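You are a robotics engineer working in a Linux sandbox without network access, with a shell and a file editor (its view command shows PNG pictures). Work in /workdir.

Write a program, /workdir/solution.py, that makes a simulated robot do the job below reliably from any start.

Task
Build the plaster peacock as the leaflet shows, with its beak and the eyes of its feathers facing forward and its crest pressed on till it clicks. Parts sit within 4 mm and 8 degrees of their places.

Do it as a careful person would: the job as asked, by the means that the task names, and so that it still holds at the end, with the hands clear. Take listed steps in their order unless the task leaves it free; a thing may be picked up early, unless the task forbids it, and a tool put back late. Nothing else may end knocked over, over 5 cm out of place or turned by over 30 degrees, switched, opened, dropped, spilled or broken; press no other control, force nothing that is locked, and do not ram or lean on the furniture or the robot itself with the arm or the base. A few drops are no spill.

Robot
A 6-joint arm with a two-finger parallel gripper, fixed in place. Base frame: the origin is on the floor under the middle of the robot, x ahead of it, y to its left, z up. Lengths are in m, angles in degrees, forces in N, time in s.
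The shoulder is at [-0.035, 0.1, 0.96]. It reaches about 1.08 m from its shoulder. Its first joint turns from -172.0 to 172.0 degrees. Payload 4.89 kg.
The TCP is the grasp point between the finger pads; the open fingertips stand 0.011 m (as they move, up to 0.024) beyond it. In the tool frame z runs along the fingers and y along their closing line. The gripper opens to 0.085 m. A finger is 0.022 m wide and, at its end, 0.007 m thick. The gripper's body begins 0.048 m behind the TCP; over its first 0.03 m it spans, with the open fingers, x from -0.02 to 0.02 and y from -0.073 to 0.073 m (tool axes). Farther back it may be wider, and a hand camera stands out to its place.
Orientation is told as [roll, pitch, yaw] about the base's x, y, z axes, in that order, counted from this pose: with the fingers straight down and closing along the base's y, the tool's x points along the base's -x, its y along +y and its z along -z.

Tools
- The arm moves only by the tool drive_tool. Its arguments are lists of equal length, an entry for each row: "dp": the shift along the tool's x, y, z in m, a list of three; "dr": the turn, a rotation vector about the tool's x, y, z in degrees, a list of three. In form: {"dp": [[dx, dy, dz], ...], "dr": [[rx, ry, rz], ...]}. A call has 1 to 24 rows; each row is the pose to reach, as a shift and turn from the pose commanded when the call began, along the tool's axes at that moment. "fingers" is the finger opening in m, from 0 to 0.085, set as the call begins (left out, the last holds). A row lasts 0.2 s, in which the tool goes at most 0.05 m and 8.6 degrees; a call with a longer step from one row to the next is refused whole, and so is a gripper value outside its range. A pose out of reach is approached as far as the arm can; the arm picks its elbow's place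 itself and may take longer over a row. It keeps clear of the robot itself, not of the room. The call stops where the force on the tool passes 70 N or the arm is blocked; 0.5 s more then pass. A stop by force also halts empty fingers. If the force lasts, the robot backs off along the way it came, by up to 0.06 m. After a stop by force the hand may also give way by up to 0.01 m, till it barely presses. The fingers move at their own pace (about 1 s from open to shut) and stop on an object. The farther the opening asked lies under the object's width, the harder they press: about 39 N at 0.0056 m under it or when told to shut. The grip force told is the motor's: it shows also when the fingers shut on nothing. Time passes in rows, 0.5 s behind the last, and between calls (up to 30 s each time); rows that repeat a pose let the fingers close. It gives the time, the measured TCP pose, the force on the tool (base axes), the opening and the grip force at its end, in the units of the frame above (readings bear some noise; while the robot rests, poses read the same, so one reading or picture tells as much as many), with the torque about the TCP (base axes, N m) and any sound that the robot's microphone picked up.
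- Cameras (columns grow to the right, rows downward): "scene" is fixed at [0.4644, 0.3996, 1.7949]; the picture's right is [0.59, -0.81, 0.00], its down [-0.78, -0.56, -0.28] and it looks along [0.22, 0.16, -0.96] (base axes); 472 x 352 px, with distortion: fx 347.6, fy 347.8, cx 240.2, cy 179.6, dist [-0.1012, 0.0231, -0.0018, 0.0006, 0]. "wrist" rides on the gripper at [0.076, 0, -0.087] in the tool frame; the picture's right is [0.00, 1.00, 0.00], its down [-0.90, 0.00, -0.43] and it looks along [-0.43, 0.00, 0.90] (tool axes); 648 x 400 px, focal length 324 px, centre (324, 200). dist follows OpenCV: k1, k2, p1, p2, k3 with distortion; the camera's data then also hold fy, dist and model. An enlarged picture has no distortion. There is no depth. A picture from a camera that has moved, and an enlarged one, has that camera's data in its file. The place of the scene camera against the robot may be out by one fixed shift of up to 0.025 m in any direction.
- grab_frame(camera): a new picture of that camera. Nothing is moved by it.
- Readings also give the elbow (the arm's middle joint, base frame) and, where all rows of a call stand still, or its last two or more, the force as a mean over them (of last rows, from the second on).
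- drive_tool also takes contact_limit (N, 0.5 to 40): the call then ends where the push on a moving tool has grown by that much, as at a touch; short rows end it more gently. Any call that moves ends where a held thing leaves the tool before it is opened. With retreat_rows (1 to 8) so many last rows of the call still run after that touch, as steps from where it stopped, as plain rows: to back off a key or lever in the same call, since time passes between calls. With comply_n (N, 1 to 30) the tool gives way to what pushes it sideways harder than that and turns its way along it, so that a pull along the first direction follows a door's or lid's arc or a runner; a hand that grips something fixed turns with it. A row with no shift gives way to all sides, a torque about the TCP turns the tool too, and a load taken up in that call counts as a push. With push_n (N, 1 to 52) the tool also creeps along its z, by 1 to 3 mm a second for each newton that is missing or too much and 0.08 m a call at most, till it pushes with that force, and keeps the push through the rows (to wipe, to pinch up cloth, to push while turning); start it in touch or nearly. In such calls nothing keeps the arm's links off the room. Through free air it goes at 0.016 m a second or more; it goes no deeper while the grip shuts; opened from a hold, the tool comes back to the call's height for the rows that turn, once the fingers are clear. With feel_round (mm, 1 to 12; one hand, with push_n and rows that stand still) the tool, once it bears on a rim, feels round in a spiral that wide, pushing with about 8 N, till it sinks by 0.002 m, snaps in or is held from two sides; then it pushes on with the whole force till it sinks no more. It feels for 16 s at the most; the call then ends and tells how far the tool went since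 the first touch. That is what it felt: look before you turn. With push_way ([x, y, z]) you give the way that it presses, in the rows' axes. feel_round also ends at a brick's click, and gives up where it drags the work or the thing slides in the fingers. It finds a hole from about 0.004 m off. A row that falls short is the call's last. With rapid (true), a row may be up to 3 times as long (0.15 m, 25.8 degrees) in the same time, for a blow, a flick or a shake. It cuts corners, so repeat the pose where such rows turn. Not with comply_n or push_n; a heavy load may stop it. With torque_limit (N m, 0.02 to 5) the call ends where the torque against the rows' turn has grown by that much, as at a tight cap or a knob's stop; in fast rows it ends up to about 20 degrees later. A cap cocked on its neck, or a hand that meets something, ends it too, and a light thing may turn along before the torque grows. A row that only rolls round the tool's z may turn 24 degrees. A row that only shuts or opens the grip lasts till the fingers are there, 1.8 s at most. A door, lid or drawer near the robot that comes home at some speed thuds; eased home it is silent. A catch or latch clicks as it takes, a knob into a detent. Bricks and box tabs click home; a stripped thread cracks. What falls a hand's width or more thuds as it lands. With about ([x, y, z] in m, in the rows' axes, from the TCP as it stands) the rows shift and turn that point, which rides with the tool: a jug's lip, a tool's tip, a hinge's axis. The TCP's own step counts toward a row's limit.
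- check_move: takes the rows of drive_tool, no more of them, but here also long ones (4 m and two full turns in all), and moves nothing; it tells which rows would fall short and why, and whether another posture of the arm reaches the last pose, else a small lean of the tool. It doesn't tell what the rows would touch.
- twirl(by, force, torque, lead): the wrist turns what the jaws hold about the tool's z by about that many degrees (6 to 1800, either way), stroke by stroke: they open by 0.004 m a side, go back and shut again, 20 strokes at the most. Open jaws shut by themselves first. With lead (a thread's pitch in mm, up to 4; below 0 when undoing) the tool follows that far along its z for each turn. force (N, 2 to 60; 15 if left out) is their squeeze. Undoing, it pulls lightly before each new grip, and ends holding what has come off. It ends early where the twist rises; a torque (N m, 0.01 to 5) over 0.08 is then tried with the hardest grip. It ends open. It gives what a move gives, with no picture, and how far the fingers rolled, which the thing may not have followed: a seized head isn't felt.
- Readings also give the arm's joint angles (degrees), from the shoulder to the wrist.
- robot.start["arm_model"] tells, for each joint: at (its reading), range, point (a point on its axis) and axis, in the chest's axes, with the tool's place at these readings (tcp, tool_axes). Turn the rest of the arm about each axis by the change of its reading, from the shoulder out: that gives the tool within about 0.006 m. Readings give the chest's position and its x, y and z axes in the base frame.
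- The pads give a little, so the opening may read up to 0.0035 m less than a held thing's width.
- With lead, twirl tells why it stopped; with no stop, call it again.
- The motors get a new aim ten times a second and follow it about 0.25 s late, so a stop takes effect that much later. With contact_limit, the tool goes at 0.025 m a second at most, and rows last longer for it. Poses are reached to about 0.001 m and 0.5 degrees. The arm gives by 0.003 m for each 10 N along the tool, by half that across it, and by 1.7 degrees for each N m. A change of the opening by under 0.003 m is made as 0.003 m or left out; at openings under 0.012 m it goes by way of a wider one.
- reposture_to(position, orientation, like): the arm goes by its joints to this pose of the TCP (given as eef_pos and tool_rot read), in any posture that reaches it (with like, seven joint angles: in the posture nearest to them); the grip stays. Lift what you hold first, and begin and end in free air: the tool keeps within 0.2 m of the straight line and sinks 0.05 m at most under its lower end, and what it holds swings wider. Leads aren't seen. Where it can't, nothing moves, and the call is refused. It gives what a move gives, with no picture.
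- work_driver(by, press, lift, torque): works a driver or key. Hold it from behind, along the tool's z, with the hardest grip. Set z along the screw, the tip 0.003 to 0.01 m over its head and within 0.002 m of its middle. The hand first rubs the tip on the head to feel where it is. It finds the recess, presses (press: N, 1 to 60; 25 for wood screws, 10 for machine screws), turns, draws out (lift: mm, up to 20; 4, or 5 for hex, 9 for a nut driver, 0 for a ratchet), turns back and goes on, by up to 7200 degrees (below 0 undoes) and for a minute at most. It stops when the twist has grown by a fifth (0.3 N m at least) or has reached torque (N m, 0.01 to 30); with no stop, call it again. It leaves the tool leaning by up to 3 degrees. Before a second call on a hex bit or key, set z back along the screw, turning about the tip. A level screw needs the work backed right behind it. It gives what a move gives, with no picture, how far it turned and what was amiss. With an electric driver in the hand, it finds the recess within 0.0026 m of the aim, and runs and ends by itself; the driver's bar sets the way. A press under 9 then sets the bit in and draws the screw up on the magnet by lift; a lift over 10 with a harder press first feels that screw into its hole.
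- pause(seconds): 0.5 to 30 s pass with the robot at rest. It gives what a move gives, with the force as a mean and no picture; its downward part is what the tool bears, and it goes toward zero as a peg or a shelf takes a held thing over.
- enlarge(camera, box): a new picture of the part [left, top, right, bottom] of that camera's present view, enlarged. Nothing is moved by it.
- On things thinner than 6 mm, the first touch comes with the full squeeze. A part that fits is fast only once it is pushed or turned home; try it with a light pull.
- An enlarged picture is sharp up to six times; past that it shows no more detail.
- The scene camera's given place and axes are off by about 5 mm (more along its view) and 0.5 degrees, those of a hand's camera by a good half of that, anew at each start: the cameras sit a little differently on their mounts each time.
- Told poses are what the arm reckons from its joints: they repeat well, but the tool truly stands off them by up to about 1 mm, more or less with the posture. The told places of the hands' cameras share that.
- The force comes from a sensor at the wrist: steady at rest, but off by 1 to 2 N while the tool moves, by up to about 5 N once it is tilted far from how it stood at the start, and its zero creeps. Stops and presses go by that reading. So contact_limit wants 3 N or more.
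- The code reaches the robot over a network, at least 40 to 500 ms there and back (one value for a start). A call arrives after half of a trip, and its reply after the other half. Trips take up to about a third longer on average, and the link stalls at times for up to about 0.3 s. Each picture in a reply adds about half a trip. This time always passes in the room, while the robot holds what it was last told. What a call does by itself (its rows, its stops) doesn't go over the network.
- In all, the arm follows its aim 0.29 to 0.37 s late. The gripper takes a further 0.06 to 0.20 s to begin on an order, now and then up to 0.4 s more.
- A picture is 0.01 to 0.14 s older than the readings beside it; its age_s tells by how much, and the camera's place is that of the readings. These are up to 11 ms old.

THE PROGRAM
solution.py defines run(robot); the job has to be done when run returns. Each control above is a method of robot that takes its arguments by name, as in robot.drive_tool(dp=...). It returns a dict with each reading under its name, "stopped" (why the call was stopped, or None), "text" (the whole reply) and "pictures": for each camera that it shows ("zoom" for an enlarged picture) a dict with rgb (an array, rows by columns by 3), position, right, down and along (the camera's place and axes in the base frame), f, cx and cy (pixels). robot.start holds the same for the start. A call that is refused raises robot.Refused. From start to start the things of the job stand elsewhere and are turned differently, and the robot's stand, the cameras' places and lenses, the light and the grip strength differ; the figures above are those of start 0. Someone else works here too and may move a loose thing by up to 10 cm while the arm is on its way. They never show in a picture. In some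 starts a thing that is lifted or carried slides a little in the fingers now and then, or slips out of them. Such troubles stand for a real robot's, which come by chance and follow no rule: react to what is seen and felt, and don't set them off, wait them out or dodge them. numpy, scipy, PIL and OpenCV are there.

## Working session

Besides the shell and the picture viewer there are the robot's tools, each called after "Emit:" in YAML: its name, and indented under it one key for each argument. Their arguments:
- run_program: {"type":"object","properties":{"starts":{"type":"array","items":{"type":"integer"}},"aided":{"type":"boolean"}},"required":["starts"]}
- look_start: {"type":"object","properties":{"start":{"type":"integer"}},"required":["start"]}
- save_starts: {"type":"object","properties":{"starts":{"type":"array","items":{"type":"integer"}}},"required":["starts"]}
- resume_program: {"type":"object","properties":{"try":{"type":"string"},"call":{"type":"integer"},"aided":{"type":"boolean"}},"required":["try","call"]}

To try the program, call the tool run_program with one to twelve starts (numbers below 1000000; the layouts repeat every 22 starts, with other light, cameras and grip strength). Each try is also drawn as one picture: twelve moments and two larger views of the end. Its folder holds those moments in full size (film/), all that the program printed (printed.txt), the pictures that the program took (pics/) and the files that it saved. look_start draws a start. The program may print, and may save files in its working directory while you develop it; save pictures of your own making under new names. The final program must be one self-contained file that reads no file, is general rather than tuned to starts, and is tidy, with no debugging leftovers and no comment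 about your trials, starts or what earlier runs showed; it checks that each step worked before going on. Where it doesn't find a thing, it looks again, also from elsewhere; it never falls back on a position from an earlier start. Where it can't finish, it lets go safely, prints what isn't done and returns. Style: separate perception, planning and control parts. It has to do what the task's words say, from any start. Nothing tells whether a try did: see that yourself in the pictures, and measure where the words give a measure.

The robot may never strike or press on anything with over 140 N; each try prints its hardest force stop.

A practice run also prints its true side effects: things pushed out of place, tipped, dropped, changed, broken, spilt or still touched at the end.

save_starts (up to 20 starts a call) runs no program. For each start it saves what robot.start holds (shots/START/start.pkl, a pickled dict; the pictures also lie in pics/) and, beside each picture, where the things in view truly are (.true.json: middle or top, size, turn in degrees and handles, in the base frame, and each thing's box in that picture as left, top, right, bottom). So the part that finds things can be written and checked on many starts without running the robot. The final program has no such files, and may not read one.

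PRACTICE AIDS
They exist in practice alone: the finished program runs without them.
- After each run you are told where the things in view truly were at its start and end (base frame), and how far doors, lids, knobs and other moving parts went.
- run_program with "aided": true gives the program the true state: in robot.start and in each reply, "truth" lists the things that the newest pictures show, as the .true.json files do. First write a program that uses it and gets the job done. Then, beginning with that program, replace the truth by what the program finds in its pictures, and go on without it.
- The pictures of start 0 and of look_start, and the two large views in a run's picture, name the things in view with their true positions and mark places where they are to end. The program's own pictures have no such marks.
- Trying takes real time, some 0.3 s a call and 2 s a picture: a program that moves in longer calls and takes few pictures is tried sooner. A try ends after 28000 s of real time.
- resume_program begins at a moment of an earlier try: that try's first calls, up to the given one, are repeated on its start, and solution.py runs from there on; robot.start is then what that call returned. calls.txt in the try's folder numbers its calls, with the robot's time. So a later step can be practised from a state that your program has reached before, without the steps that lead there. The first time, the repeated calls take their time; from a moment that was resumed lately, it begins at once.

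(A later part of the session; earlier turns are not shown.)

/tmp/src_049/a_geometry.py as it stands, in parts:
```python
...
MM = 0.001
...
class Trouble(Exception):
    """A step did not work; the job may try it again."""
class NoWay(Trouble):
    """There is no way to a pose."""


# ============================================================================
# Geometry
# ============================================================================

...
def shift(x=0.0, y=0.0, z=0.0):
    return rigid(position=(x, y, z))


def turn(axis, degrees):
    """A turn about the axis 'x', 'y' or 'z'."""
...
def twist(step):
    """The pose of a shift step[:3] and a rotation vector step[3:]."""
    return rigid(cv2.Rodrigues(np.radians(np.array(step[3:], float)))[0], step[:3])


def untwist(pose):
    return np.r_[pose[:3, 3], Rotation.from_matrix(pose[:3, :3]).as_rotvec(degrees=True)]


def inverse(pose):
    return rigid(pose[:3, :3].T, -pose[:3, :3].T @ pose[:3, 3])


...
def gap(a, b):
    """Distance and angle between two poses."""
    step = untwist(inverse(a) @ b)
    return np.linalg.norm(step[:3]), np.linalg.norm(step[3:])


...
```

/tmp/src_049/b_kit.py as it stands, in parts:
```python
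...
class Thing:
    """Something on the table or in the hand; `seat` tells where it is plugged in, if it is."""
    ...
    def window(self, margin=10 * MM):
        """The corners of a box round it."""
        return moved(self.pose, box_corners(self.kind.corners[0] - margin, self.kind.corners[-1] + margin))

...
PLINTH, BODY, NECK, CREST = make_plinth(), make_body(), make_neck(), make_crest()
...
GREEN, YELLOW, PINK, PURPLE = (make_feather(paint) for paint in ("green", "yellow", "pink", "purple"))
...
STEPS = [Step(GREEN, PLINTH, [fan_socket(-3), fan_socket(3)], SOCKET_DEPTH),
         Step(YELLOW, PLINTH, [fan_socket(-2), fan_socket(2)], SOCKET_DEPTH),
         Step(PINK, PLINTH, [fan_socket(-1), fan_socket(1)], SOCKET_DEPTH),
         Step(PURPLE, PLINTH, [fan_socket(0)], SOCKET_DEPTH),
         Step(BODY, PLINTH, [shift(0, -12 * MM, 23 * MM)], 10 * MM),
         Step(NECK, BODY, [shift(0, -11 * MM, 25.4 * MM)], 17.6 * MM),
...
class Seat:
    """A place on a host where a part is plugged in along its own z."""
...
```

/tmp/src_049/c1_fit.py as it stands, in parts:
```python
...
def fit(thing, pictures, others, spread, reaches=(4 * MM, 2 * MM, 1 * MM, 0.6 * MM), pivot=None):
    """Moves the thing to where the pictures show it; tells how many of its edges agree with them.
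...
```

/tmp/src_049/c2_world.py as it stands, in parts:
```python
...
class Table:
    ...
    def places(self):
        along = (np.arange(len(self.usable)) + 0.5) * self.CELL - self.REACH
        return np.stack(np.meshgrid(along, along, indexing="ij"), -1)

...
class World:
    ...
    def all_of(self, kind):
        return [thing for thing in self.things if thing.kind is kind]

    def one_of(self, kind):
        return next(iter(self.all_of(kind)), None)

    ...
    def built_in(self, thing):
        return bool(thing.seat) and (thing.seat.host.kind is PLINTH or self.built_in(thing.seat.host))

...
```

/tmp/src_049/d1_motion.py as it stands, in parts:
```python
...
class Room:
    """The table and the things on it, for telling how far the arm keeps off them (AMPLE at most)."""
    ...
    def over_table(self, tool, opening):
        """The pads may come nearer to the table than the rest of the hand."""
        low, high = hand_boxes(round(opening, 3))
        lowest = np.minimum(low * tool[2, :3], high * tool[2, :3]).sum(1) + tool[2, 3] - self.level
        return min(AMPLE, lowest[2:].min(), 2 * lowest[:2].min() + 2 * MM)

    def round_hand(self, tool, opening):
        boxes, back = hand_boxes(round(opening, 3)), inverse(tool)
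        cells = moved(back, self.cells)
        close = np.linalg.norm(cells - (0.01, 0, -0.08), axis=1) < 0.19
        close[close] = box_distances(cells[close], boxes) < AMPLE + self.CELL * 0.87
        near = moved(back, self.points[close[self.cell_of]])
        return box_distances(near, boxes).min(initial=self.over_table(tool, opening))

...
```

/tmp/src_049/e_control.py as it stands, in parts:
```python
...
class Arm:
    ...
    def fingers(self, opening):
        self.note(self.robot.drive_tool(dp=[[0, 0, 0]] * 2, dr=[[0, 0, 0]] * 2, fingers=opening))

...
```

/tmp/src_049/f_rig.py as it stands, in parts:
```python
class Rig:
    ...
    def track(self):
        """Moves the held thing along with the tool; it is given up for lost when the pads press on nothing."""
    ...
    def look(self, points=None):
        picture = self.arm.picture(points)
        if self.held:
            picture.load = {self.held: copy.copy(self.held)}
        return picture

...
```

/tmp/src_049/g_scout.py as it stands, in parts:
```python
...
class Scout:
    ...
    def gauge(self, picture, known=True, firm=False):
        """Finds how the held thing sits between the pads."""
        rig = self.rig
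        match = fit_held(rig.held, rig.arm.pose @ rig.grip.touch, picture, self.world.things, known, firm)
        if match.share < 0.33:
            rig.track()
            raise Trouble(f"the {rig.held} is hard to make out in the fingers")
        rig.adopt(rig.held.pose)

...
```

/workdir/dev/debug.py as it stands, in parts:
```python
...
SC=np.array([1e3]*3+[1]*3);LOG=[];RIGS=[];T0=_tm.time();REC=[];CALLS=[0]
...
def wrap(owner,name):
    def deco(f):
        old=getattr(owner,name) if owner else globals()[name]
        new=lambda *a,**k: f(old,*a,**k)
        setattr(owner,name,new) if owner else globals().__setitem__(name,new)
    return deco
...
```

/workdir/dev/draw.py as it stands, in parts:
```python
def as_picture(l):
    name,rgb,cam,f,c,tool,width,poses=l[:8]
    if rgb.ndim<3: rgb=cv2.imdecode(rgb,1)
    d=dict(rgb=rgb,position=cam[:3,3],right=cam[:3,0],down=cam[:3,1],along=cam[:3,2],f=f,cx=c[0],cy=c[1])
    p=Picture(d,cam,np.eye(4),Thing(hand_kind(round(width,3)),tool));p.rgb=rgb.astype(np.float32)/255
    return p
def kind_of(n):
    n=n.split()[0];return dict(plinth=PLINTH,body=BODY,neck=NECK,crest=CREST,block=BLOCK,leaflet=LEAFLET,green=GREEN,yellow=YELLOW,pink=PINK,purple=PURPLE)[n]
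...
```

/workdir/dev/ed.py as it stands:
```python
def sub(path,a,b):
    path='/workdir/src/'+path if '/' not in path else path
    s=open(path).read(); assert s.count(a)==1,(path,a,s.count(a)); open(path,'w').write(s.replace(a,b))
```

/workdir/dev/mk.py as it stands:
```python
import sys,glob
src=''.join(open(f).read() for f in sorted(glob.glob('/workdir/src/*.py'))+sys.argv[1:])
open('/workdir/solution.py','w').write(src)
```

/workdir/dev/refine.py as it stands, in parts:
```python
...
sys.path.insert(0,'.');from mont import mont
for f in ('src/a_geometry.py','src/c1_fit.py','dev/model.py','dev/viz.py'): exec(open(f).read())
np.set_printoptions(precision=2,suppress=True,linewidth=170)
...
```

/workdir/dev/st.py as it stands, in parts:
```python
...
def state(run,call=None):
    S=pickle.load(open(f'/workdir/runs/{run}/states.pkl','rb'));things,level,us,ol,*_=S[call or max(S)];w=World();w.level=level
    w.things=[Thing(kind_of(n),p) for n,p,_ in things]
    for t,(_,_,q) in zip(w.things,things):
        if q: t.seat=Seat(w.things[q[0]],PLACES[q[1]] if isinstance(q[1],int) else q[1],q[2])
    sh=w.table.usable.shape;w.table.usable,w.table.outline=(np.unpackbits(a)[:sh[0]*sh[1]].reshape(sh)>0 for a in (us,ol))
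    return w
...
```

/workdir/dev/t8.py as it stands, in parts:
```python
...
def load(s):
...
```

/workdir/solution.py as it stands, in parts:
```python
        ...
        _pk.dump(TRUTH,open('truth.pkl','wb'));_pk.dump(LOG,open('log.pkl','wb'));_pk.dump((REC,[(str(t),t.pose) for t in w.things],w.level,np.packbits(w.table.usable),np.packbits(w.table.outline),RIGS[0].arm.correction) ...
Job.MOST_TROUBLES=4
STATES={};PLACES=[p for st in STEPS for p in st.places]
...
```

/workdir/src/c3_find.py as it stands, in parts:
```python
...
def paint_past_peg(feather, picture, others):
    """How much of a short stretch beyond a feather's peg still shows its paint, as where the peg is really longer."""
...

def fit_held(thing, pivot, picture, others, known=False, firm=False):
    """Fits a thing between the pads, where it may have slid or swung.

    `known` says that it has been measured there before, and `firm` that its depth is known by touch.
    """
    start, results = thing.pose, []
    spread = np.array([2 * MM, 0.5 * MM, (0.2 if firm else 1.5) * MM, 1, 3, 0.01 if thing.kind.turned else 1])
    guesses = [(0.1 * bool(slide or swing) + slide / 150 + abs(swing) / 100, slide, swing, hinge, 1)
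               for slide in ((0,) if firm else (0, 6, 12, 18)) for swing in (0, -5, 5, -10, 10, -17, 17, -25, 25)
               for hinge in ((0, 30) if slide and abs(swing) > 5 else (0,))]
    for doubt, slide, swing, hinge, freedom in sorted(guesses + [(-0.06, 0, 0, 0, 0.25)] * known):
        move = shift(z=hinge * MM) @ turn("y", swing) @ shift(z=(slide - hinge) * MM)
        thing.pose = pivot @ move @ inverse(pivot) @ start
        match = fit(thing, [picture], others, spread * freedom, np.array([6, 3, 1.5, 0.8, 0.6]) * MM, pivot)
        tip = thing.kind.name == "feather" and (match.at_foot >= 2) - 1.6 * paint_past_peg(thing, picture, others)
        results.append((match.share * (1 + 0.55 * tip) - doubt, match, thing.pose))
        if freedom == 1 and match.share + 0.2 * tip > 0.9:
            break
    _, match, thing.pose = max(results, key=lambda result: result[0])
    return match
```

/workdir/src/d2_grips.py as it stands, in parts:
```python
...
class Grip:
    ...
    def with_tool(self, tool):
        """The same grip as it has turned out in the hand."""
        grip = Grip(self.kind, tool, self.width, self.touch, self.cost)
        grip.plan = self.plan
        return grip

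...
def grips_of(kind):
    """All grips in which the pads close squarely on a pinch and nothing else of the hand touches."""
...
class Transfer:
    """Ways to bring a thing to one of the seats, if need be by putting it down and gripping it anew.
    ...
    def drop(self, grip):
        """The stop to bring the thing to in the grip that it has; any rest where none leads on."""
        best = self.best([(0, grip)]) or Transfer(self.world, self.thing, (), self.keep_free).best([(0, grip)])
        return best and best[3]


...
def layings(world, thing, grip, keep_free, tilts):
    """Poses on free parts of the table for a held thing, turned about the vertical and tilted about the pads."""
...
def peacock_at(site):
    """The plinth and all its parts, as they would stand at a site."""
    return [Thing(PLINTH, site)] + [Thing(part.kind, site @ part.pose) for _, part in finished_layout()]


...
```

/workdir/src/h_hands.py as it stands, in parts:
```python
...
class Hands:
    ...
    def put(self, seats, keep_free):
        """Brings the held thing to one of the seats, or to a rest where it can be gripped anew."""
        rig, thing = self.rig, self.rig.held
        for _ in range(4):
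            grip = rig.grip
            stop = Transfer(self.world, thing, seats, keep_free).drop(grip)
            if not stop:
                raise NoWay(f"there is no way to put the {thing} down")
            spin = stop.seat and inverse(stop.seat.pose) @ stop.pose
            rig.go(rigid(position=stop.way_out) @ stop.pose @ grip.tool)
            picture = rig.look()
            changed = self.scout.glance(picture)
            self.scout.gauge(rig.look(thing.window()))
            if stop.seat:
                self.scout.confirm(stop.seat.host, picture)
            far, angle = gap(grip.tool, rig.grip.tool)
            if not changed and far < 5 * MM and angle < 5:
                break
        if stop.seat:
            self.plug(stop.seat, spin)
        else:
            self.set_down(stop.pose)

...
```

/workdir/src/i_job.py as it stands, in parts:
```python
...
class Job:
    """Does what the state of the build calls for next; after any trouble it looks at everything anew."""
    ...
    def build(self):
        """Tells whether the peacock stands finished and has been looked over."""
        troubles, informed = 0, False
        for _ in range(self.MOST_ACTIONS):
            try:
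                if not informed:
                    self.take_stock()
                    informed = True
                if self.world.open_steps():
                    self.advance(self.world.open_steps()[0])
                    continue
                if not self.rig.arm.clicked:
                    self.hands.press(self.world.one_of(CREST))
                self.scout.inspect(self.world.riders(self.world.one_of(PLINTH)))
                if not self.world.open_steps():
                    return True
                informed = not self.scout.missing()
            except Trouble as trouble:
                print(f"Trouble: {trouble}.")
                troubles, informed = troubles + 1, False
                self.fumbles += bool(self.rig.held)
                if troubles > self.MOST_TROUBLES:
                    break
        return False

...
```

```bash
cd /workdir && export OMP_NUM_THREADS=1; cat > /tmp/e2.py <<'EOF'
exec(open('/workdir/dev/ed.py').read())
s=open('src/c3_find.py').read();i=s.index('def fit_held')
s=s[:i]+'''def ways_to_slip(kind, known, firm):
    """How a thing may have moved between the pads, the likeliest first: a doubt, the move, and its spread.

    `known` says that it has been measured there before, and `firm` that its depth is known by touch.
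    """
    spread = np.array([2 * MM, 0.5 * MM, (0.2 if firm else 1.5) * MM, 1, 3, 0.01 if kind.turned else 1])
    ways = [(-0.06, np.eye(4), spread / 4)] * known
    for slide, swing in itertools.product((0,) if firm else (0, 6, 12, 18), (0, -5, 5, -10, 10, -17, 17, -25, 25)):
        for hinge in (0, 30) if slide and abs(swing) > 5 else (0,):
            move = shift(z=hinge * MM) @ turn("y", swing) @ shift(z=(slide - hinge) * MM)
            ways.append((0.1 * bool(slide or swing) + slide / 150 + abs(swing) / 100, move, spread))
    if kind.name != "feather":  # A curved thing may also sit askew.
        ways += [(0.25, turn(axis, skew), spread * (1.5, 2, 2, 8, 3, 8)) for axis in "xz" for skew in (-12, 12)]
    return sorted(ways, key=lambda way: way[0])


def fit_held(thing, pivot, picture, others, known=False, firm=False):
    """Fits a thing between the pads, where it may have slid or swung."""
    start, results = thing.pose, []
    for doubt, move, spread in ways_to_slip(thing.kind, known, firm):
        thing.pose = pivot @ move @ inverse(pivot) @ start
        match = fit(thing, [picture], others, spread, np.array([6, 3, 1.5, 0.8, 0.6]) * MM, pivot)
        tip = thing.kind.name == "feather" and (match.at_foot >= 2) - 1.6 * paint_past_peg(thing, picture, others)
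        results.append((match.share * (1 + 0.55 * tip) - doubt, match, thing.pose))
        if doubt >= 0 and match.share + 0.2 * tip > 0.9:
            break
    _, match, thing.pose = max(results, key=lambda result: result[0])
    return match
'''
open('src/c3_find.py','w').write(s)
sub('a_geometry.py','''    """There is no way to a pose."""
''','''    """There is no way to a pose."""


class Unclear(Trouble):
    """It is not known how the held thing sits in the fingers."""
''')
sub('g_scout.py','raise Trouble(f"the {rig.held} is hard to make out','raise Unclear(f"the {rig.held} is hard to make out')
sub('i_job.py','''                troubles, informed = troubles + 1, False
                self.fumbles += bool(self.rig.held)
''','''                troubles, self.fumbles = troubles + 1, self.fumbles + bool(self.rig.held)
                informed = bool(self.rig.held) and (isinstance(trouble, Unclear) or self.fumbles > 2)
''')
sub('h_hands.py','''        rig, thing = self.rig, self.rig.held
        for pose in layings(''','''        rig, thing = self.rig, self.rig.held
        self.failed_grips.append(rig.grip.plan)
        for pose in layings(''')
EOF
python /tmp/e2.py; cat > dev/t45.py <<'EOF'
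exec(open('/workdir/dev/st.py').read())
w=state('053_start338');n=w.one_of(NECK)
log=pickle.load(open('runs/053_start338/log.pkl','rb'))
g0=min(grips_of(NECK),key=lambda g:np.linalg.norm(untwist(g.tool@turn('x',180))*SC-[-17.1,2.2,35.4,-5.8,-59.8,-10]))
for k in (12,24,40):
    e=log[k];pic=as_picture(e);things=[Thing(kind_of(a),p) for a,p in e[7]];t=things[0]
    t.pose=e[5]@inverse(g0.tool);p0=t.pose;t0=time.time()
    m=fit_held(t,e[5]@g0.touch,pic,things);print(k,m,untwist(inverse(p0)@t.pose)*SC,time.time()-t0)
    g=g0.with_tool(inverse(t.pose)@e[5]);n.pose=t.pose;print(g.tool[:3,:3])
    T=Transfer(w,n,[Seat(w.one_of(BODY),STEPS[5].places[0],STEPS[5].depth)],peacock_at(w.one_of(PLINTH).pose))
    s=T.drop(g);print(s and s.pose[:3,3],Room([],w.level).over_table(shift(z=w.level)@g.tool,g.width),Room([],w.level).round_hand(shift(z=w.level)@g.tool,g.opening),Room([],w.level).round_hand(shift(z=w.level)@g0.tool,g.opening))
EOF
python dev/t45.py
```

```text
12 Match(found=np.int64(115), expected=np.int64(132), at_foot=np.int64(7)) [ -2.16  -4.48   2.26 -10.1    2.24   2.46] 4.111087322235107
[[ 0.45 -0.23  0.86]
 [-0.27 -0.96 -0.11]
 [ 0.85 -0.18 -0.49]]
[0.83 0.18 0.74] 0.014628941407447638 0.014628941407447638 0.02
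24 Match(found=np.int64(113), expected=np.int64(132), at_foot=np.int64(7)) [ -1.99  -4.66   2.48 -10.4    2.1    2.77] 4.006341457366943
[[ 0.45 -0.23  0.86]
 [-0.27 -0.95 -0.12]
 [ 0.85 -0.18 -0.49]]
[0.83 0.17 0.74] 0.014816151858387472 0.014427699897581747 0.02
40 Match(found=np.int64(122), expected=np.int64(139), at_foot=np.int64(8)) [-6.97 -3.82  3.57 -8.95 11.8   2.14] 4.32901930809021
[[ 0.3  -0.21  0.93]
 [-0.25 -0.96 -0.13]
 [ 0.92 -0.19 -0.34]]
None -0.006501858850239239 -0.006501858850239239 0.02
```

```bash
cd /workdir && export OMP_NUM_THREADS=1; cat > /tmp/held.py <<'EOF'
@wrap(Job,'build')
def _(old,s):
    w=s.world;t=[x for x in w.all_of(GREEN) if not w.built_in(x)][0]
    g=min(grips_of(GREEN),key=lambda g:sum(np.multiply(gap(g.tool,twist(np.array([0,-.3,94,15.7,0,179.3])/SC)@turn('x',180)),(1e3,1))))
    s.rig.held,s.rig.grip,t.seat=t,g,None;s.rig.track()
    s.scout.gauge(s.rig.look(t.window()),known=False)
    return old(s)
Job.MOST_ACTIONS=7
EOF
python dev/res.py 052_start1032 109 /tmp/held.py
```

```text
(no output)
```

Emit:
resume_program:
  try: "052_start1032"
  call: 119
  aided: true

```text
start 1032: the program ran to its end; ended at 532 s after 114 calls; force stops 0; side effects: none; picture: runs/054_start1032/film.png
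truly, at the start (base frame, m): peacock plinth middle [0.54, 0.655, 0.788], turned 52.0 degrees; peacock body middle [0.507, 0.849, 0.761], turned -171.0 degrees; peacock neck middle [0.505, 0.48, 0.784], turned -160.0 degrees; green tail feather middle [0.346, 0.827, 0.81], turned -26.0 degrees; yellow tail feather middle [0.761, 0.462, 0.81], turned -45.0 degrees; pink tail feather middle [0.238, 0.88, 0.81], turned -26.0 degrees; purple tail feather middle [0.803, 0.42, 0.81], turned -45.0 degrees; pink tail feather middle [0.718, 0.504, 0.81], turned -45.0 degrees; yellow tail feather middle [0.4, 0.801, 0.81], turned -26.0 degrees; green tail feather middle [0.292, 0.853, 0.81], turned -26.0 degrees; peacock crest middle [0.715, 0.37, 0.749], turned 147.0 degrees
truly, at the end (base frame, m): peacock plinth middle [0.465, 0.612, 0.788], turned 102.0 degrees; peacock body middle [0.807, 0.26, 0.762], turned 30.0 degrees; peacock neck middle [0.505, 0.48, 0.784], turned -160.0 degrees; green tail feather middle [0.442, 0.519, 0.821], turned 102.0 degrees; yellow tail feather middle [0.437, 0.54, 0.848], turned 102.0 degrees; pink tail feather middle [0.238, 0.88, 0.81], turned -26.0 degrees; purple tail feather middle [0.803, 0.42, 0.81], turned -45.0 degrees; pink tail feather middle [0.718, 0.504, 0.81], turned -45.0 degrees; yellow tail feather middle [0.41, 0.667, 0.848], turned 102.0 degrees; green tail feather middle [0.406, 0.688, 0.821], turned 102.0 degrees; peacock crest middle [0.715, 0.37, 0.749], turned 147.0 degrees
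Not done: pink feather, purple feather, body, neck, crest.
```

```bash
cd /workdir && export OMP_NUM_THREADS=1; cut -c1-200 runs/054_start1032/debug.txt | head -60; python dev/res.py 052_start1032; python dev/res.py 052_start1032 196; sed -i 's/^Job.MOST_TROUBLES=4/Job.MOST_TROUBLES=4;Job.MOST_ACTIONS=12/' solution.py
```

```text
 292 c110     #[0] fit_held green feather 0.96/49 [-34.6  -0.7  -6.   -0.3  25.    0.3]  TRUE [2.  0.6 0.9] tilt 23/25.0
 292 c110 PUT green feather 1
 311 c115     #[3] fit_held green feather 1.00/56 [ 4.2  0.2  0.7  0.2 -2.   0. ]  TRUE [-0.8  0.3  1.2] tilt 2/2.1
 311 c115     #[1] on_table block 0.93/91 [-1.2 -0.3 -0.1  0.  -0.1 -0. ]  TRUE [ 0.5 -0.6 -0.6] tilt 0/0.1
 315 c116     nose 4 False off [-1.   0.7 26.6  0.2  0.2  0. ] F [ 0.6 -0.1 -0.7] sq 25
 317 c117     #[4] fit_held green feather 0.95/56 [-0.1 -0.  -0.   0.   0.  -0.1]  TRUE [-0.4 -0.1  1. ] tilt 0/0.2
 317 c117     #[4] on_table block 0.92/49 [-0.9 -0.  -0.1  0.  -0.1 -0.1]  TRUE [ 1.4 -0.5 -0.6] tilt 0/0.1
 319 c118     nose 4 False off [ 0.2  3.5 26.8  0.1  0.1 -0. ] F [ 0.6  0.4 -0.4] sq 24
 322 c119     nose 4 False off [ 0.   4.  23.4 -0.2 -0.2  0. ] F [ 0.1 -0.  -0.9] sq 25
 325 c120     nose 5 True off [ 0.1  3.8 19.1 -0.2 -0.2  0. ] F [ 0.4 -0.2 -0.1] sq 25
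 328 c121     nose 8 False off [ 0.1  3.7 24.9 -0.2 -0.2  0. ] F [ 0.6  0.1 -1.1] sq 25
 329 c122     #[5] fit_held green feather 0.97/60 [-0.5 -0.1 -0.1 -0.   0.2 -0.1]  TRUE [-0.1  0.7 -0.3] tilt 0/0.2
 329 c122     #[5] on_table block 0.92/49 [ 0.  -0.2  0.  -0.   0.  -0.1]  TRUE [ 1.3 -0.3 -0.7] tilt 0/0.0
 332 c123     nose 4 False off [ 0.5 -0.2 23.2 -0.2 -0.  -0. ] F [ 0.6 -0.5 -0.9] sq 25
 341 c124     nose 5 True off [-0.1  0.2 -0.4  0.1  0.2 -0.1] F [ 1.6 -0.1 -0.1] sq 25
 344 c125     nose 7 False off [-0.1  0.3 -0.4  0.1  0.2 -0.1] F [ 0.9 -0.5  4.7] sq 25
 349 c127     SHORT line 8 [ 1.2 -0.1  3.2  0.   0.   0. ] [ 37.8  50.6  53.1 105.8 102.9  82.5]
 358 c131   review green feather [-0.8  0.8  0.1 -0.  -0.   1.5]  TRUE [ 0.2 -0.5 -0.9] tilt 0/0.1
 358 c131 TAKE green feather 1 [674.2 548.5 810.9]
 371 c136     #[7] on_table block 0.98/104 [-0.2 -0.  -0.   0.  -0.   0.4]  TRUE [ 1.6 -0.3 -0.7] tilt 0/0.0
 372 c137     #[8] in_block green feather 0.97/89 [ 0.   0.3 -0.  -0.2  0.  -0.2]  TRUE [ 0.5 -0.3 -0.7] tilt 0/0.3
 379 c141   close_on green feather cost 0.47 tool [   0.    -0.3   94.    61.6    0.  -169.1] w 8.1/8.7 sq 19
 385 c143     #[9] fit_held green feather 0.93/115 [ 0.3 -0.3  0.   0.  -0.1 -0.1]  TRUE [ 0.6 -0.3 -0.8] tilt 0/0.2
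 385 c143 PUT green feather 1
 400 c147     #[11] fit_held green feather 0.95/115 [-0.2 -0.1 -0.  -0.1  0.1  0.1]  TRUE [ 0.7 -0.2 -0.9] tilt 60/59.9
 400 c147     #[10] on_table plinth 0.99/108 [-0.6  0.1  0.  -0.  -0.   0.3]  TRUE [-0.2 -0.1 -0.8] tilt 0/0.0
 404 c148     nose 4 False off [ 0.1 -1.3 30.8 -0.3  0.1 -0.2] F [ 0.4  0.2 -1.3] sq 19
 405 c149     #[12] fit_held green feather 0.96/114 [ 0.1  0.   0.   0.  -0.   0.1]  TRUE [ 0.7  0.5 -0.6] tilt 60/60.0
 405 c149     #[12] on_table plinth 0.99/95 [-0.4 -0.3  0.  -0.1 -0.  -0. ]  TRUE [ 0.2  0.2 -0.7] tilt 0/0.1
 408 c150     nose 4 False off [ 0.5  0.8 26.7  0.1 -0.  -0.3] F [ 0.5 -0.2 -0.8] sq 19
 421 c152     nose 5 True off [ 0.1  0.3  1.1  0.2 -0.1  0.4] F [ 0.3  0.1 -1.1] sq 19
 424 c153     nose 7 True off [-0.4  0.3  0.5  0.1 -0.3  0.3] F [ 0.7 -0.1 -1.1] sq 19
 438 c160     #[13, 14] on_table plinth 0.96/286 [ 0.1  0.5  0.  -0.1 -0.2  0. ]  TRUE [ 0.3 -0.4 -0.8] tilt 0/0.3
 438 c160     #[13, 14] fit_seated green feather 0.99/401 [ 0.4  0.1  0.9  0.4  2.5 -0.6]  TRUE [ 0.6  0.7 -0.7] tilt 63/62.2
 439 c160 TAKE yellow feather 2 [759.2 463.1 810.7]
 446 c163     #[15] on_table block 0.93/104 [ 1.7 -0.   0.   0.   0.  -0.1]  TRUE [-0.1 -0.3 -0.7] tilt 0/0.0
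 447 c164     #[16] in_block yellow feather 0.98/53 [ 0.  -0.2 -0.   0.  -0.   0.2]  TRUE [ 0.3  0.7 -0.7] tilt 0/0.0
 454 c168   close_on yellow feather cost 0.00 tool [ 0.  -0.3 94.  -0.   0.   0. ] w 8.1/8.7 sq 20
 460 c170     #[17] fit_held yellow feather 0.99/81 [-1.1 -0.2  0.   0.1  0.6 -0.1]  TRUE [ 0.5 -0.1  0.4] tilt 0/0.7
 460 c170 PUT yellow feather 2
 488 c176     #[19] fit_held yellow feather 0.96/81 [ 0.  -0.1 -0.  -0.1 -0.  -0. ]  TRUE [-0.8  0.7  0. ] tilt 41/40.4
 488 c176     #[18] on_table plinth 0.98/201 [0.4 0.1 0.  0.  0.  0.2]  TRUE [-0.3 -0.3 -0.8] tilt 0/0.0
 491 c177     nose 4 False off [-0.3 -0.6 31.1 -0.2  0.1 -0.1] F [-0.1 -0.8 -0.6] sq 19
 493 c178     #[20] fit_held yellow feather 1.00/81 [-0.1 -0.1  0.  -0.   0.   0. ]  TRUE [-0.5  0.4 -0.3] tilt 40/39.9
 493 c178     #[20] on_table plinth 0.99/93 [ 0.1 -0.1 -0.  -0.   0.  -0.1]  TRUE [-0.4 -0.2 -0.7] tilt 0/0.0
 496 c179     nose 4 False off [-0.2 -0.3 26.5 -0.1  0.1 -0.1] F [-0.6 -0.8 -0.5] sq 18
 507 c181     nose 5 True off [-0.5 -0.  -0.1 -0.2  0.3  0. ] F [-1.3 -1.  -0.6] sq 19
 510 c182     nose 7 True off [-0.3 -0.3 -0.1 -0.2  0.2  0. ] F [-1.1 -0.6 -0.6] sq 18
 531 c191     #[21, 22] on_table plinth 0.95/257 [-0.2  0.4 -0.6 -0.2 -0.2 -0.2]  TRUE [ 0.  -0.7 -0.1] tilt 0/0.3
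 531 c191     #[21, 22] fit_seated yellow feather 0.99/402 [ 0.3 -0.1  1.1  0.1 -2.9  1. ]  TRUE [ 0.9 -0.5 -0.6] tilt 43/43.1
 531 c191 TAKE yellow feather 1 [399.6 801.7 810.7]
 544 c196     #[23] on_table block 1.00/128 [-0.7 -0.1 -0.1  0.   0.  -0.3]  TRUE [ 1.4 -0.4 -0.7] tilt 0/0.0
 546 c197     #[25] in_block yellow feather 0.93/74 [-0.   0.2 -0.  -0.   0.   0.3]  TRUE [ 1.3 -0.1 -0.6] tilt 0/0.0
 553 c201   close_on yellow feather cost 0.22 tool [  -4.1   -0.3  105.3   31.3    0.  -177.3] w 8.1/8.7 sq 19
 560 c203     #[26] fit_held yellow feather 0.96/79 [ 0.5 -0.6  0.  -0.4 -0.3  1.3]  TRUE [ 0.5 -0.3 -0.5] tilt 0/0.5
 560 c203 PUT yellow feather 1
 581 c209     #[28] fit_held yellow feather 0.92/75 [ 5.7 -0.1  0.6 -0.  -2.9  0.2]  TRUE [ 1.3 -0.3 -4.1] tilt 36/37.1
 581 c209     #[27] on_table plinth 0.98/186 [-0.5 -0.5 -0.1  0.  -0.   0.4]  TRUE [ 0.4 -0.1 -0.7] tilt 0/0.0
 584 c210     nose 4 False off [ 0.1  0.4 30.8  0.1  0.  -0.1] F [ 0.2  0.1 -1.4] sq 18
 586 c211     #[29] fit_held yellow feather 0.92/75 [ 0.2 -0.1  0.  -0.  -0.1 -0. ]  TRUE [ 1.1  0.3 -4.6] tilt 39/39.9
[35, 51, 74, 109, 196, 218, 242, 266, 291, 316, 339, 363, 391, 415, 439, 462, 485, 513, 537, 561, 583, 606, 630, 653, 678, 702, 726, 751, 774, 798, 821, 844, 868, 890, 915, 938, 962, 985, 1009, 1033, 1057, 1081, 1104, 1128, 1151]
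```

Emit:
resume_program:
  try: "052_start1032"
  call: 196
  aided: true

```text
start 1032: the program ran to its end; ended at 818 s after 162 calls; force stops 0; side effects: none; picture: runs/055_start1032/film.png
truly, at the start (base frame, m): peacock plinth middle [0.54, 0.655, 0.788], turned 52.0 degrees; peacock body middle [0.507, 0.849, 0.761], turned -171.0 degrees; peacock neck middle [0.505, 0.48, 0.784], turned -160.0 degrees; green tail feather middle [0.346, 0.827, 0.81], turned -26.0 degrees; yellow tail feather middle [0.761, 0.462, 0.81], turned -45.0 degrees; pink tail feather middle [0.238, 0.88, 0.81], turned -26.0 degrees; purple tail feather middle [0.803, 0.42, 0.81], turned -45.0 degrees; pink tail feather middle [0.718, 0.504, 0.81], turned -45.0 degrees; yellow tail feather middle [0.4, 0.801, 0.81], turned -26.0 degrees; green tail feather middle [0.292, 0.853, 0.81], turned -26.0 degrees; peacock crest middle [0.715, 0.37, 0.749], turned 147.0 degrees
truly, at the end (base frame, m): peacock plinth middle [0.465, 0.612, 0.788], turned 102.0 degrees; peacock body middle [0.807, 0.26, 0.762], turned 30.0 degrees; peacock neck middle [0.505, 0.48, 0.784], turned -160.0 degrees; green tail feather middle [0.442, 0.519, 0.821], turned 102.0 degrees; yellow tail feather middle [0.437, 0.54, 0.848], turned 102.0 degrees; pink tail feather middle [0.238, 0.88, 0.81], turned -26.0 degrees; purple tail feather middle [0.803, 0.42, 0.81], turned -45.0 degrees; pink tail feather middle [0.417, 0.639, 0.866], turned 102.0 degrees; yellow tail feather middle [0.411, 0.667, 0.848], turned 102.0 degrees; green tail feather middle [0.406, 0.688, 0.821], turned 102.0 degrees; peacock crest middle [0.715, 0.37, 0.749], turned 147.0 degrees
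Not done: pink feather, purple feather, body, neck, crest.
```

```bash
cd /workdir && export OMP_NUM_THREADS=1; cut -c1-200 runs/055_start1032/debug.txt | head -90; python dev/res.py 052_start338 345
```

```text
 162 c196 TAKE pink feather 0 [719.7 503.6 810.9]
 172 c199     #[0] on_table block 0.98/101 [-1.6 -1.1 -0.   0.  -0.   0.1]  TRUE [-0.1 -0.4 -0.7] tilt 0/0.1
 173 c200     #[1] in_block pink feather 0.94/54 [ 0.  -0.1 -0.  -0.   0.  -0.1]  TRUE [ 0.2  0.3 -0.7] tilt 0/0.0
 182 c204   close_on pink feather cost 0.00 tool [   0.    -0.3   94.    -0.     0.  -180. ] w 8.1/8.7 sq 19
 189 c206     #[2] fit_held pink feather 0.94/82 [ 0.2 -0.3  0.   0.  -0.1 -0.1]  TRUE [-0.2  0.7 -0.6] tilt 0/0.3
 189 c206 PUT pink feather 0
 218 c212     #[4] fit_held pink feather 0.82/82 [-0.4 -0.1 -0.  -0.1  0.2  0.1]  TRUE [ 0.1  0.4 -0.7] tilt 0/0.4
 218 c212     #[3] on_table block 0.99/96 [-0.1 -0.   0.1  0.  -0.  -0.1]  TRUE [-0.3 -0.5 -0.8] tilt 0/0.0
 222 c213     nose 4 False off [ 0.2 -0.4 26.6 -0.1  0.   0.1] F [-0.1 -0.  -0.1] sq 19
 223 c214     #[5] fit_held pink feather 0.83/82 [ 0.4  0.   0.  -0.  -0.2  0. ]  TRUE [-1.   0.7 -0.4] tilt 0/0.2
 223 c214     #[5] on_table block 0.96/45 [-0.1  0.   0.   0.   0.   0. ]  TRUE [-0.3 -0.6 -0.7] tilt 0/0.0
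 226 c215     nose 4 False off [ 0.4 -0.1 23.7 -0.1 -0.2  0.2] F [-0.5 -0.2 -0.5] sq 19
 234 c216     nose 5 True off [-0.1  0.2  0.3  0.3  0.  -0.3] F [-0.3  0.2  0.5] sq 19
 238 c217     nose 7 False off [-0.1  0.2  0.2  0.3  0.  -0.3] F [-0.   1.   5.5] sq 19
 243 c219     SHORT line 8 [0.1 0.6 3.7 0.  0.  0. ] [ 62.1  62.   31.   92.7  90.1 -91.9]
 252 c222   review pink feather [-0.5  0.7  0.2  0.1 -0.1 -0.9]  TRUE [-0.  -0.1 -0.9] tilt 0/0.1
 253 c222 TAKE green feather 1 [661.8 559.7 784. ]
 267 c228     #[8] on_table green feather 0.99/120 [-0.5  0.9 -2.3  0.5  0.  -0.1]  TRUE [ 0.9 -0.1 -0.8] tilt 74/76.9
 274 c232   close_on green feather cost 1.55 tool [ -11.3   -0.3   98.1  103.2    0.  -147.4] w 8.1/8.7 sq 19
 281 c234     #[9] fit_held green feather 1.00/100 [-0.8 -0.2 -0.3 -0.   0.4  0.4]  TRUE [ 1.6 -0.  -0.8] tilt 74/77.2
 281 c234 PUT green feather 1
 295 c237     #[11] fit_held green feather 0.99/102 [ 0.2 -0.1  0.1 -0.1 -0.1 -0.2]  TRUE [ 1.2  0.1 -1.8] tilt 76/79.3
 302 c239     nose set_down 3 touched; short by [  3.3   0.1 -20.9   0.1  -0.2   0.1] F [ 0.4 -0.9 -0.6]
 307 c241 TAKE green feather 1 [606.  438.  755.5]
 319 c246     #[14] on_table green feather 0.99/70 [ 0.2  0.2  1.2  0.1 -0.  -0.1]  TRUE [ 0.3 -0.1 -1.3] tilt 79/79.6
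 327 c250   close_on green feather cost 1.17 tool [-10.4  -0.3 100.   -0.  -60.   -0. ] w 8.1/8.7 sq 19
 333 c252     #[15] fit_held green feather 0.92/37 [-0.6 -0.5 -0.   0.   0.3 -0.8]  TRUE [ 1.   0.4 -2. ] tilt 79/79.6
 333 c252 PUT green feather 1
 348 c256     #[17] fit_held green feather 0.97/36 [ 0.5  0.2  0.   0.1 -0.2 -0.1]  TRUE [ 0.8  0.4 -2.3] tilt 60/59.8
 348 c256     #[16] on_table plinth 0.94/49 [-0.5  0.   0.1 -0.  -0.1  0. ]  TRUE [-0.5  0.1 -0.8] tilt 0/0.1
 352 c257     nose 4 False off [ 0.4 -0.2 31.2  0.3 -0.2 -0.1] F [ 0.6 -0.4 -0.6] sq 18
 353 c258     #[18] fit_held green feather 0.95/37 [-0.6 -0.1 -0.  -0.1  0.3  0.1]  TRUE [ 1.3  0.9 -2.8] tilt 60/60.1
 353 c258     #[18] on_table plinth 0.98/55 [-0.4 -0.1  0.1 -0.1 -0.1 -0.1]  TRUE [-0.   0.2 -0.8] tilt 0/0.1
 356 c259     nose 4 False off [-0.2 -0.9 26.8 -0.4  0.4 -0. ] F [ 0.6 -0.3 -0.8] sq 19
 367 c261     nose 5 True off [-0.1  0.6  2.2  0.2 -0.2  0.1] F [ 0.2 -0.4 -1.6] sq 19
 371 c262     nose 7 True off [-0.1  0.7  1.7  0.2 -0.   0.1] F [-0.1 -0.4 -0.3] sq 19
 392 c270     #[19, 20] on_table plinth 0.94/286 [ 0.2  0.2 -0.  -0.1 -0.2  0.1]  TRUE [-0.1 -0.  -0.7] tilt 0/0.3
 392 c270     #[19, 20] fit_seated green feather 1.00/400 [-0.5 -0.1  0.8  0.3  2.6 -0.7]  TRUE [ 1.   1.4 -1. ] tilt 63/62.4
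 393 c270 TAKE yellow feather 2 [760.5 461.9 810.7]
 400 c273     #[21] on_table block 0.95/110 [ 0.  -0.1  0.2  0.   0.1 -0.1]  TRUE [-0.2 -0.3 -0.9] tilt 0/0.1
 401 c274     #[22] in_block yellow feather 1.00/52 [-0.  -0.2 -0.  -0.  -0.   0. ]  TRUE [ 0.1  0.7 -0.8] tilt 0/0.1
 409 c278   close_on yellow feather cost 0.00 tool [ 0.  -0.3 94.  -0.   0.   0. ] w 8.1/8.7 sq 19
 415 c280     #[23] fit_held yellow feather 1.00/81 [-0.6 -0.2  0.   0.1  0.3 -0.1]  TRUE [-0.3  0.5 -0.4] tilt 0/0.5
 415 c280 PUT yellow feather 2
 434 c284     #[25] fit_held yellow feather 0.95/81 [ 0.  -0.1  0.  -0.1 -0.  -0. ]  TRUE [ 0.   0.2 -0.5] tilt 40/40.1
 434 c284     #[24] on_table plinth 0.98/204 [ 0.2  0.1 -0.   0.  -0.   0.3]  TRUE [-0.5 -0.1 -0.7] tilt 0/0.0
 438 c285     nose 4 False off [-0.3 -0.7 30.9 -0.1 -0.1 -0. ] F [-0.4 -0.9 -0.5] sq 18
 439 c286     #[26] fit_held yellow feather 0.99/81 [ 0.1 -0.  -0.  -0.  -0.  -0. ]  TRUE [-0.5  0.6  0.2] tilt 40/40.1
 439 c286     #[26] on_table plinth 0.97/95 [-0.3 -0.  -0.1 -0.   0.  -0.4]  TRUE [-0.3 -0.1 -0.7] tilt 0/0.0
 443 c287     nose 4 False off [ 0.1 -0.2 27.8 -0.2 -0.1 -0.2] F [-0.2 -1.8 -0.8] sq 19
 455 c289     nose 5 True off [-0.2 -0.2  0.7 -0.1 -0.  -0.2] F [ 0.1 -1.2 -1. ] sq 19
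 459 c290     nose 7 True off [-0.2 -0.3  0.7 -0.2  0.1 -0.2] F [-0.2 -0.9 -0.4] sq 19
 480 c299     #[27, 28] on_table plinth 0.96/254 [ 0.1  0.4 -0.6 -0.2 -0.2  0.2]  TRUE [-0.1 -0.6 -0.1] tilt 0/0.3
 480 c299     #[27, 28] fit_seated yellow feather 0.98/402 [ 0.4 -0.4  1.1 -0.2 -2.8  1.2]  TRUE [ 0.7 -0.4 -0.4] tilt 43/43.1
 480 c299 TAKE yellow feather 1 [400.5 801.2 810.7]
 493 c303     #[29] on_table block 0.98/120 [-1.5 -0.2 -0.1 -0.  -0.  -0.1]  TRUE [ 1.3 -0.4 -0.6] tilt 0/0.0
 494 c304     #[30] in_block yellow feather 0.96/50 [-0.   0.6  0.   0.3  0.   0.6]  TRUE [ 1.2 -0.4 -0.6] tilt 0/0.3
 502 c308   close_on yellow feather cost 0.22 tool [  -4.1   -0.3  105.3   31.3    0.  -177.3] w 8.1/8.7 sq 20
 509 c310     #[31] fit_held yellow feather 0.96/73 [-0.  -0.6 -0.  -0.5 -0.   1.1]  TRUE [ 1.1  0.4 -0.7] tilt 0/0.5
 509 c310 PUT yellow feather 1
 528 c316     #[33] fit_held yellow feather 0.99/79 [ 0.7  0.   0.1  0.1 -0.4  0.2]  TRUE [ 0.8 -0.3 -0.5] tilt 40/39.2
 528 c316     #[32] on_table plinth 0.98/180 [-0.9 -0.5 -0.   0.  -0.   0.3]  TRUE [ 0.6  0.2 -0.7] tilt 0/0.1
 532 c317     nose 4 False off [ 0.5  0.8 30.2  0.5 -0.   0.2] F [-0.1  0.  -1.5] sq 20
 533 c318     #[34] fit_held yellow feather 0.99/79 [-0.  -0.1 -0.  -0.1  0.  -0.1]  TRUE [ 0.6  0.3 -0.3] tilt 41/39.9
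 533 c318     #[34] on_table plinth 0.99/102 [ 0.2  0.1 -0.  -0.1  0.  -0.2]  TRUE [ 0.3  0.  -0.7] tilt 0/0.1
 535 c319     nose 4 False off [ 0.2  0.3 27.6  0.   0.1  0.1] F [ 0.2  0.  -1.2] sq 20
 547 c321     nose 5 True off [ 0.1 -0.4  0.4 -0.  -0.2 -0. ] F [ 0.7  0.2 -0.8] sq 19
 551 c322     nose 7 True off [ 0.3 -0.2  0.4 -0.2 -0.3 -0.1] F [ 1.1 -0.5 -0.4] sq 20
 566 c329     #[35, 36] on_table plinth 0.96/248 [ 0.5  0.2 -0.4 -0.2 -0.2 -0.1]  TRUE [-0.  -0.2 -0.3] tilt 0/0.2
 566 c329     #[35, 36] fit_seated yellow feather 0.97/399 [-0.5 -0.3  1.1  0.2  2.9 -1.5]  TRUE [-0.1  0.3 -0.9] tilt 43/42.7
 566 c329 TAKE pink feather 2 [345.4 827.4 810.8]
 573 c332     #[37] on_table block 0.89/123 [ 2.   0.  -0.  -0.   0.1  0.1]  TRUE [-0.7 -0.4 -0.7] tilt 0/0.1
 574 c333     #[38] in_block pink feather 1.00/51 [ 0.  -0.5  0.  -0.1  0.   0.5]  TRUE [ 0.5  0.1 -0.9] tilt 0/0.2
 583 c337   close_on pink feather cost 0.00 tool [   0.    -0.3   94.    -0.     0.  -180. ] w 8.1/8.7 sq 19
 591 c339     #[39] fit_held pink feather 0.84/79 [ 2.1 -0.3  0.1  0.  -1.1 -0. ]  TRUE [ 0.9  0.1 -0.4] tilt 0/1.4
 591 c339 PUT pink feather 2
 607 c343     #[41] fit_held pink feather 0.92/79 [-0.1 -0.1 -0.  -0.1  0.   0. ]  TRUE [0.8 0.3 0.1] tilt 21/19.7
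 607 c343     #[40] on_table plinth 0.95/200 [-0.2  0.3 -0.   0.1  0.   0.1]  TRUE [ 0.  -0.3 -0.7] tilt 0/0.1
 611 c344     nose 4 False off [-0.5 -0.8 30.7 -0.4  0.2  0. ] F [ 0.2  0.2 -0.9] sq 20
 612 c345     #[42] fit_held pink feather 0.92/79 [-0.  -0.1 -0.  -0.   0.  -0. ]  TRUE [ 0.8  0.4 -0.5] tilt 21/20.2
 613 c345     #[42] on_table plinth 0.99/99 [-0.  -0.6 -0.1 -0.1  0.   0.1]  TRUE [ 0.1  0.2 -0.6] tilt 0/0.1
 615 c346     nose 4 False off [-0.1  0.7 27.   0.2  0.1  0.1] F [-0.2 -0.2 -1.1] sq 20
 629 c348     nose 5 True off [ 0.1 -0.4 -0.2  0.1 -0.1  0. ] F [ 0.  -0.1 -0.4] sq 19
 633 c349     nose 7 False off [ 0.4 -0.4 -0.3 -0.  -0.2 -0.1] F [-0.4  0.   4.9] sq 19
 639 c351     SHORT line 8 [ 0.1 -0.   2.6  0.   0.   0. ] [ 56.7  49.6  45.7  80.2 104.7 -43.2]
 649 c356     #[43, 44] on_table plinth 0.93/244 [ 0.1  0.5  0.  -0.  -0.1 -0.2]  TRUE [ 0.1 -0.3 -0.7] tilt 0/0.2
 649 c356     #[43, 44] fit_seated pink feather 1.00/392 [-0.8 -0.9  1.  -0.2  3.1 -1. ]  TRUE [ 0.6  0.3 -0.7] tilt 23/22.9
 655 c358 END
```

Emit:
resume_program:
  try: "052_start338"
  call: 345
  aided: true

```text
start 338: the program ran to its end; ended at 941 s after 117 calls; force stops 0; side effects: none; picture: runs/056_start338/film.png
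truly, at the start (base frame, m): peacock plinth middle [0.569, 0.575, 0.788], turned -54.0 degrees; peacock body middle [0.467, 0.478, 0.761], turned -139.0 degrees; peacock neck middle [0.801, 0.482, 0.749], turned 149.0 degrees; green tail feather middle [0.39, 0.739, 0.81], turned -50.0 degrees; yellow tail feather middle [0.788, 0.374, 0.81], turned -38.0 degrees; pink tail feather middle [0.312, 0.83, 0.81], turned -50.0 degrees; purple tail feather middle [0.836, 0.337, 0.81], turned -38.0 degrees; pink tail feather middle [0.741, 0.411, 0.81], turned -38.0 degrees; yellow tail feather middle [0.429, 0.693, 0.81], turned -50.0 degrees; green tail feather middle [0.351, 0.784, 0.81], turned -50.0 degrees; peacock crest middle [0.741, 0.266, 0.749], turned -104.0 degrees
truly, at the end (base frame, m): peacock plinth middle [0.57, 0.575, 0.788], turned -53.0 degrees; peacock body middle [0.561, 0.568, 0.784], turned -54.0 degrees; peacock neck middle [0.547, 0.559, 0.832], turned -54.0 degrees; green tail feather middle [0.552, 0.669, 0.821], turned -53.0 degrees; yellow tail feather middle [0.565, 0.653, 0.848], turned -53.0 degrees; pink tail feather middle [0.582, 0.629, 0.866], turned -53.0 degrees; purple tail feather middle [0.604, 0.601, 0.872], turned -53.0 degrees; pink tail feather middle [0.625, 0.571, 0.866], turned -53.0 degrees; yellow tail feather middle [0.642, 0.548, 0.848], turned -53.0 degrees; green tail feather middle [0.655, 0.531, 0.821], turned -53.0 degrees; peacock crest middle [0.552, 0.562, 0.879], turned 175.0 degrees
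Trouble: there is no way to bring the neck to its place as it lies.
The peacock is built.
```

```bash
cd /workdir && export OMP_NUM_THREADS=1; python dev/mk.py && python dev/lint.py; cp solution.py /tmp/final_056.py; rm -rf /tmp/src_056; cp -r src /tmp/src_056; sed -i 's/^Job.MOST_TROUBLES=4/Job.MOST_TROUBLES=6/' dev/debug.py; python dev/mk.py dev/debug.py
```

```text
unused def run
undefined set()
long [] lines 2629
[]
```

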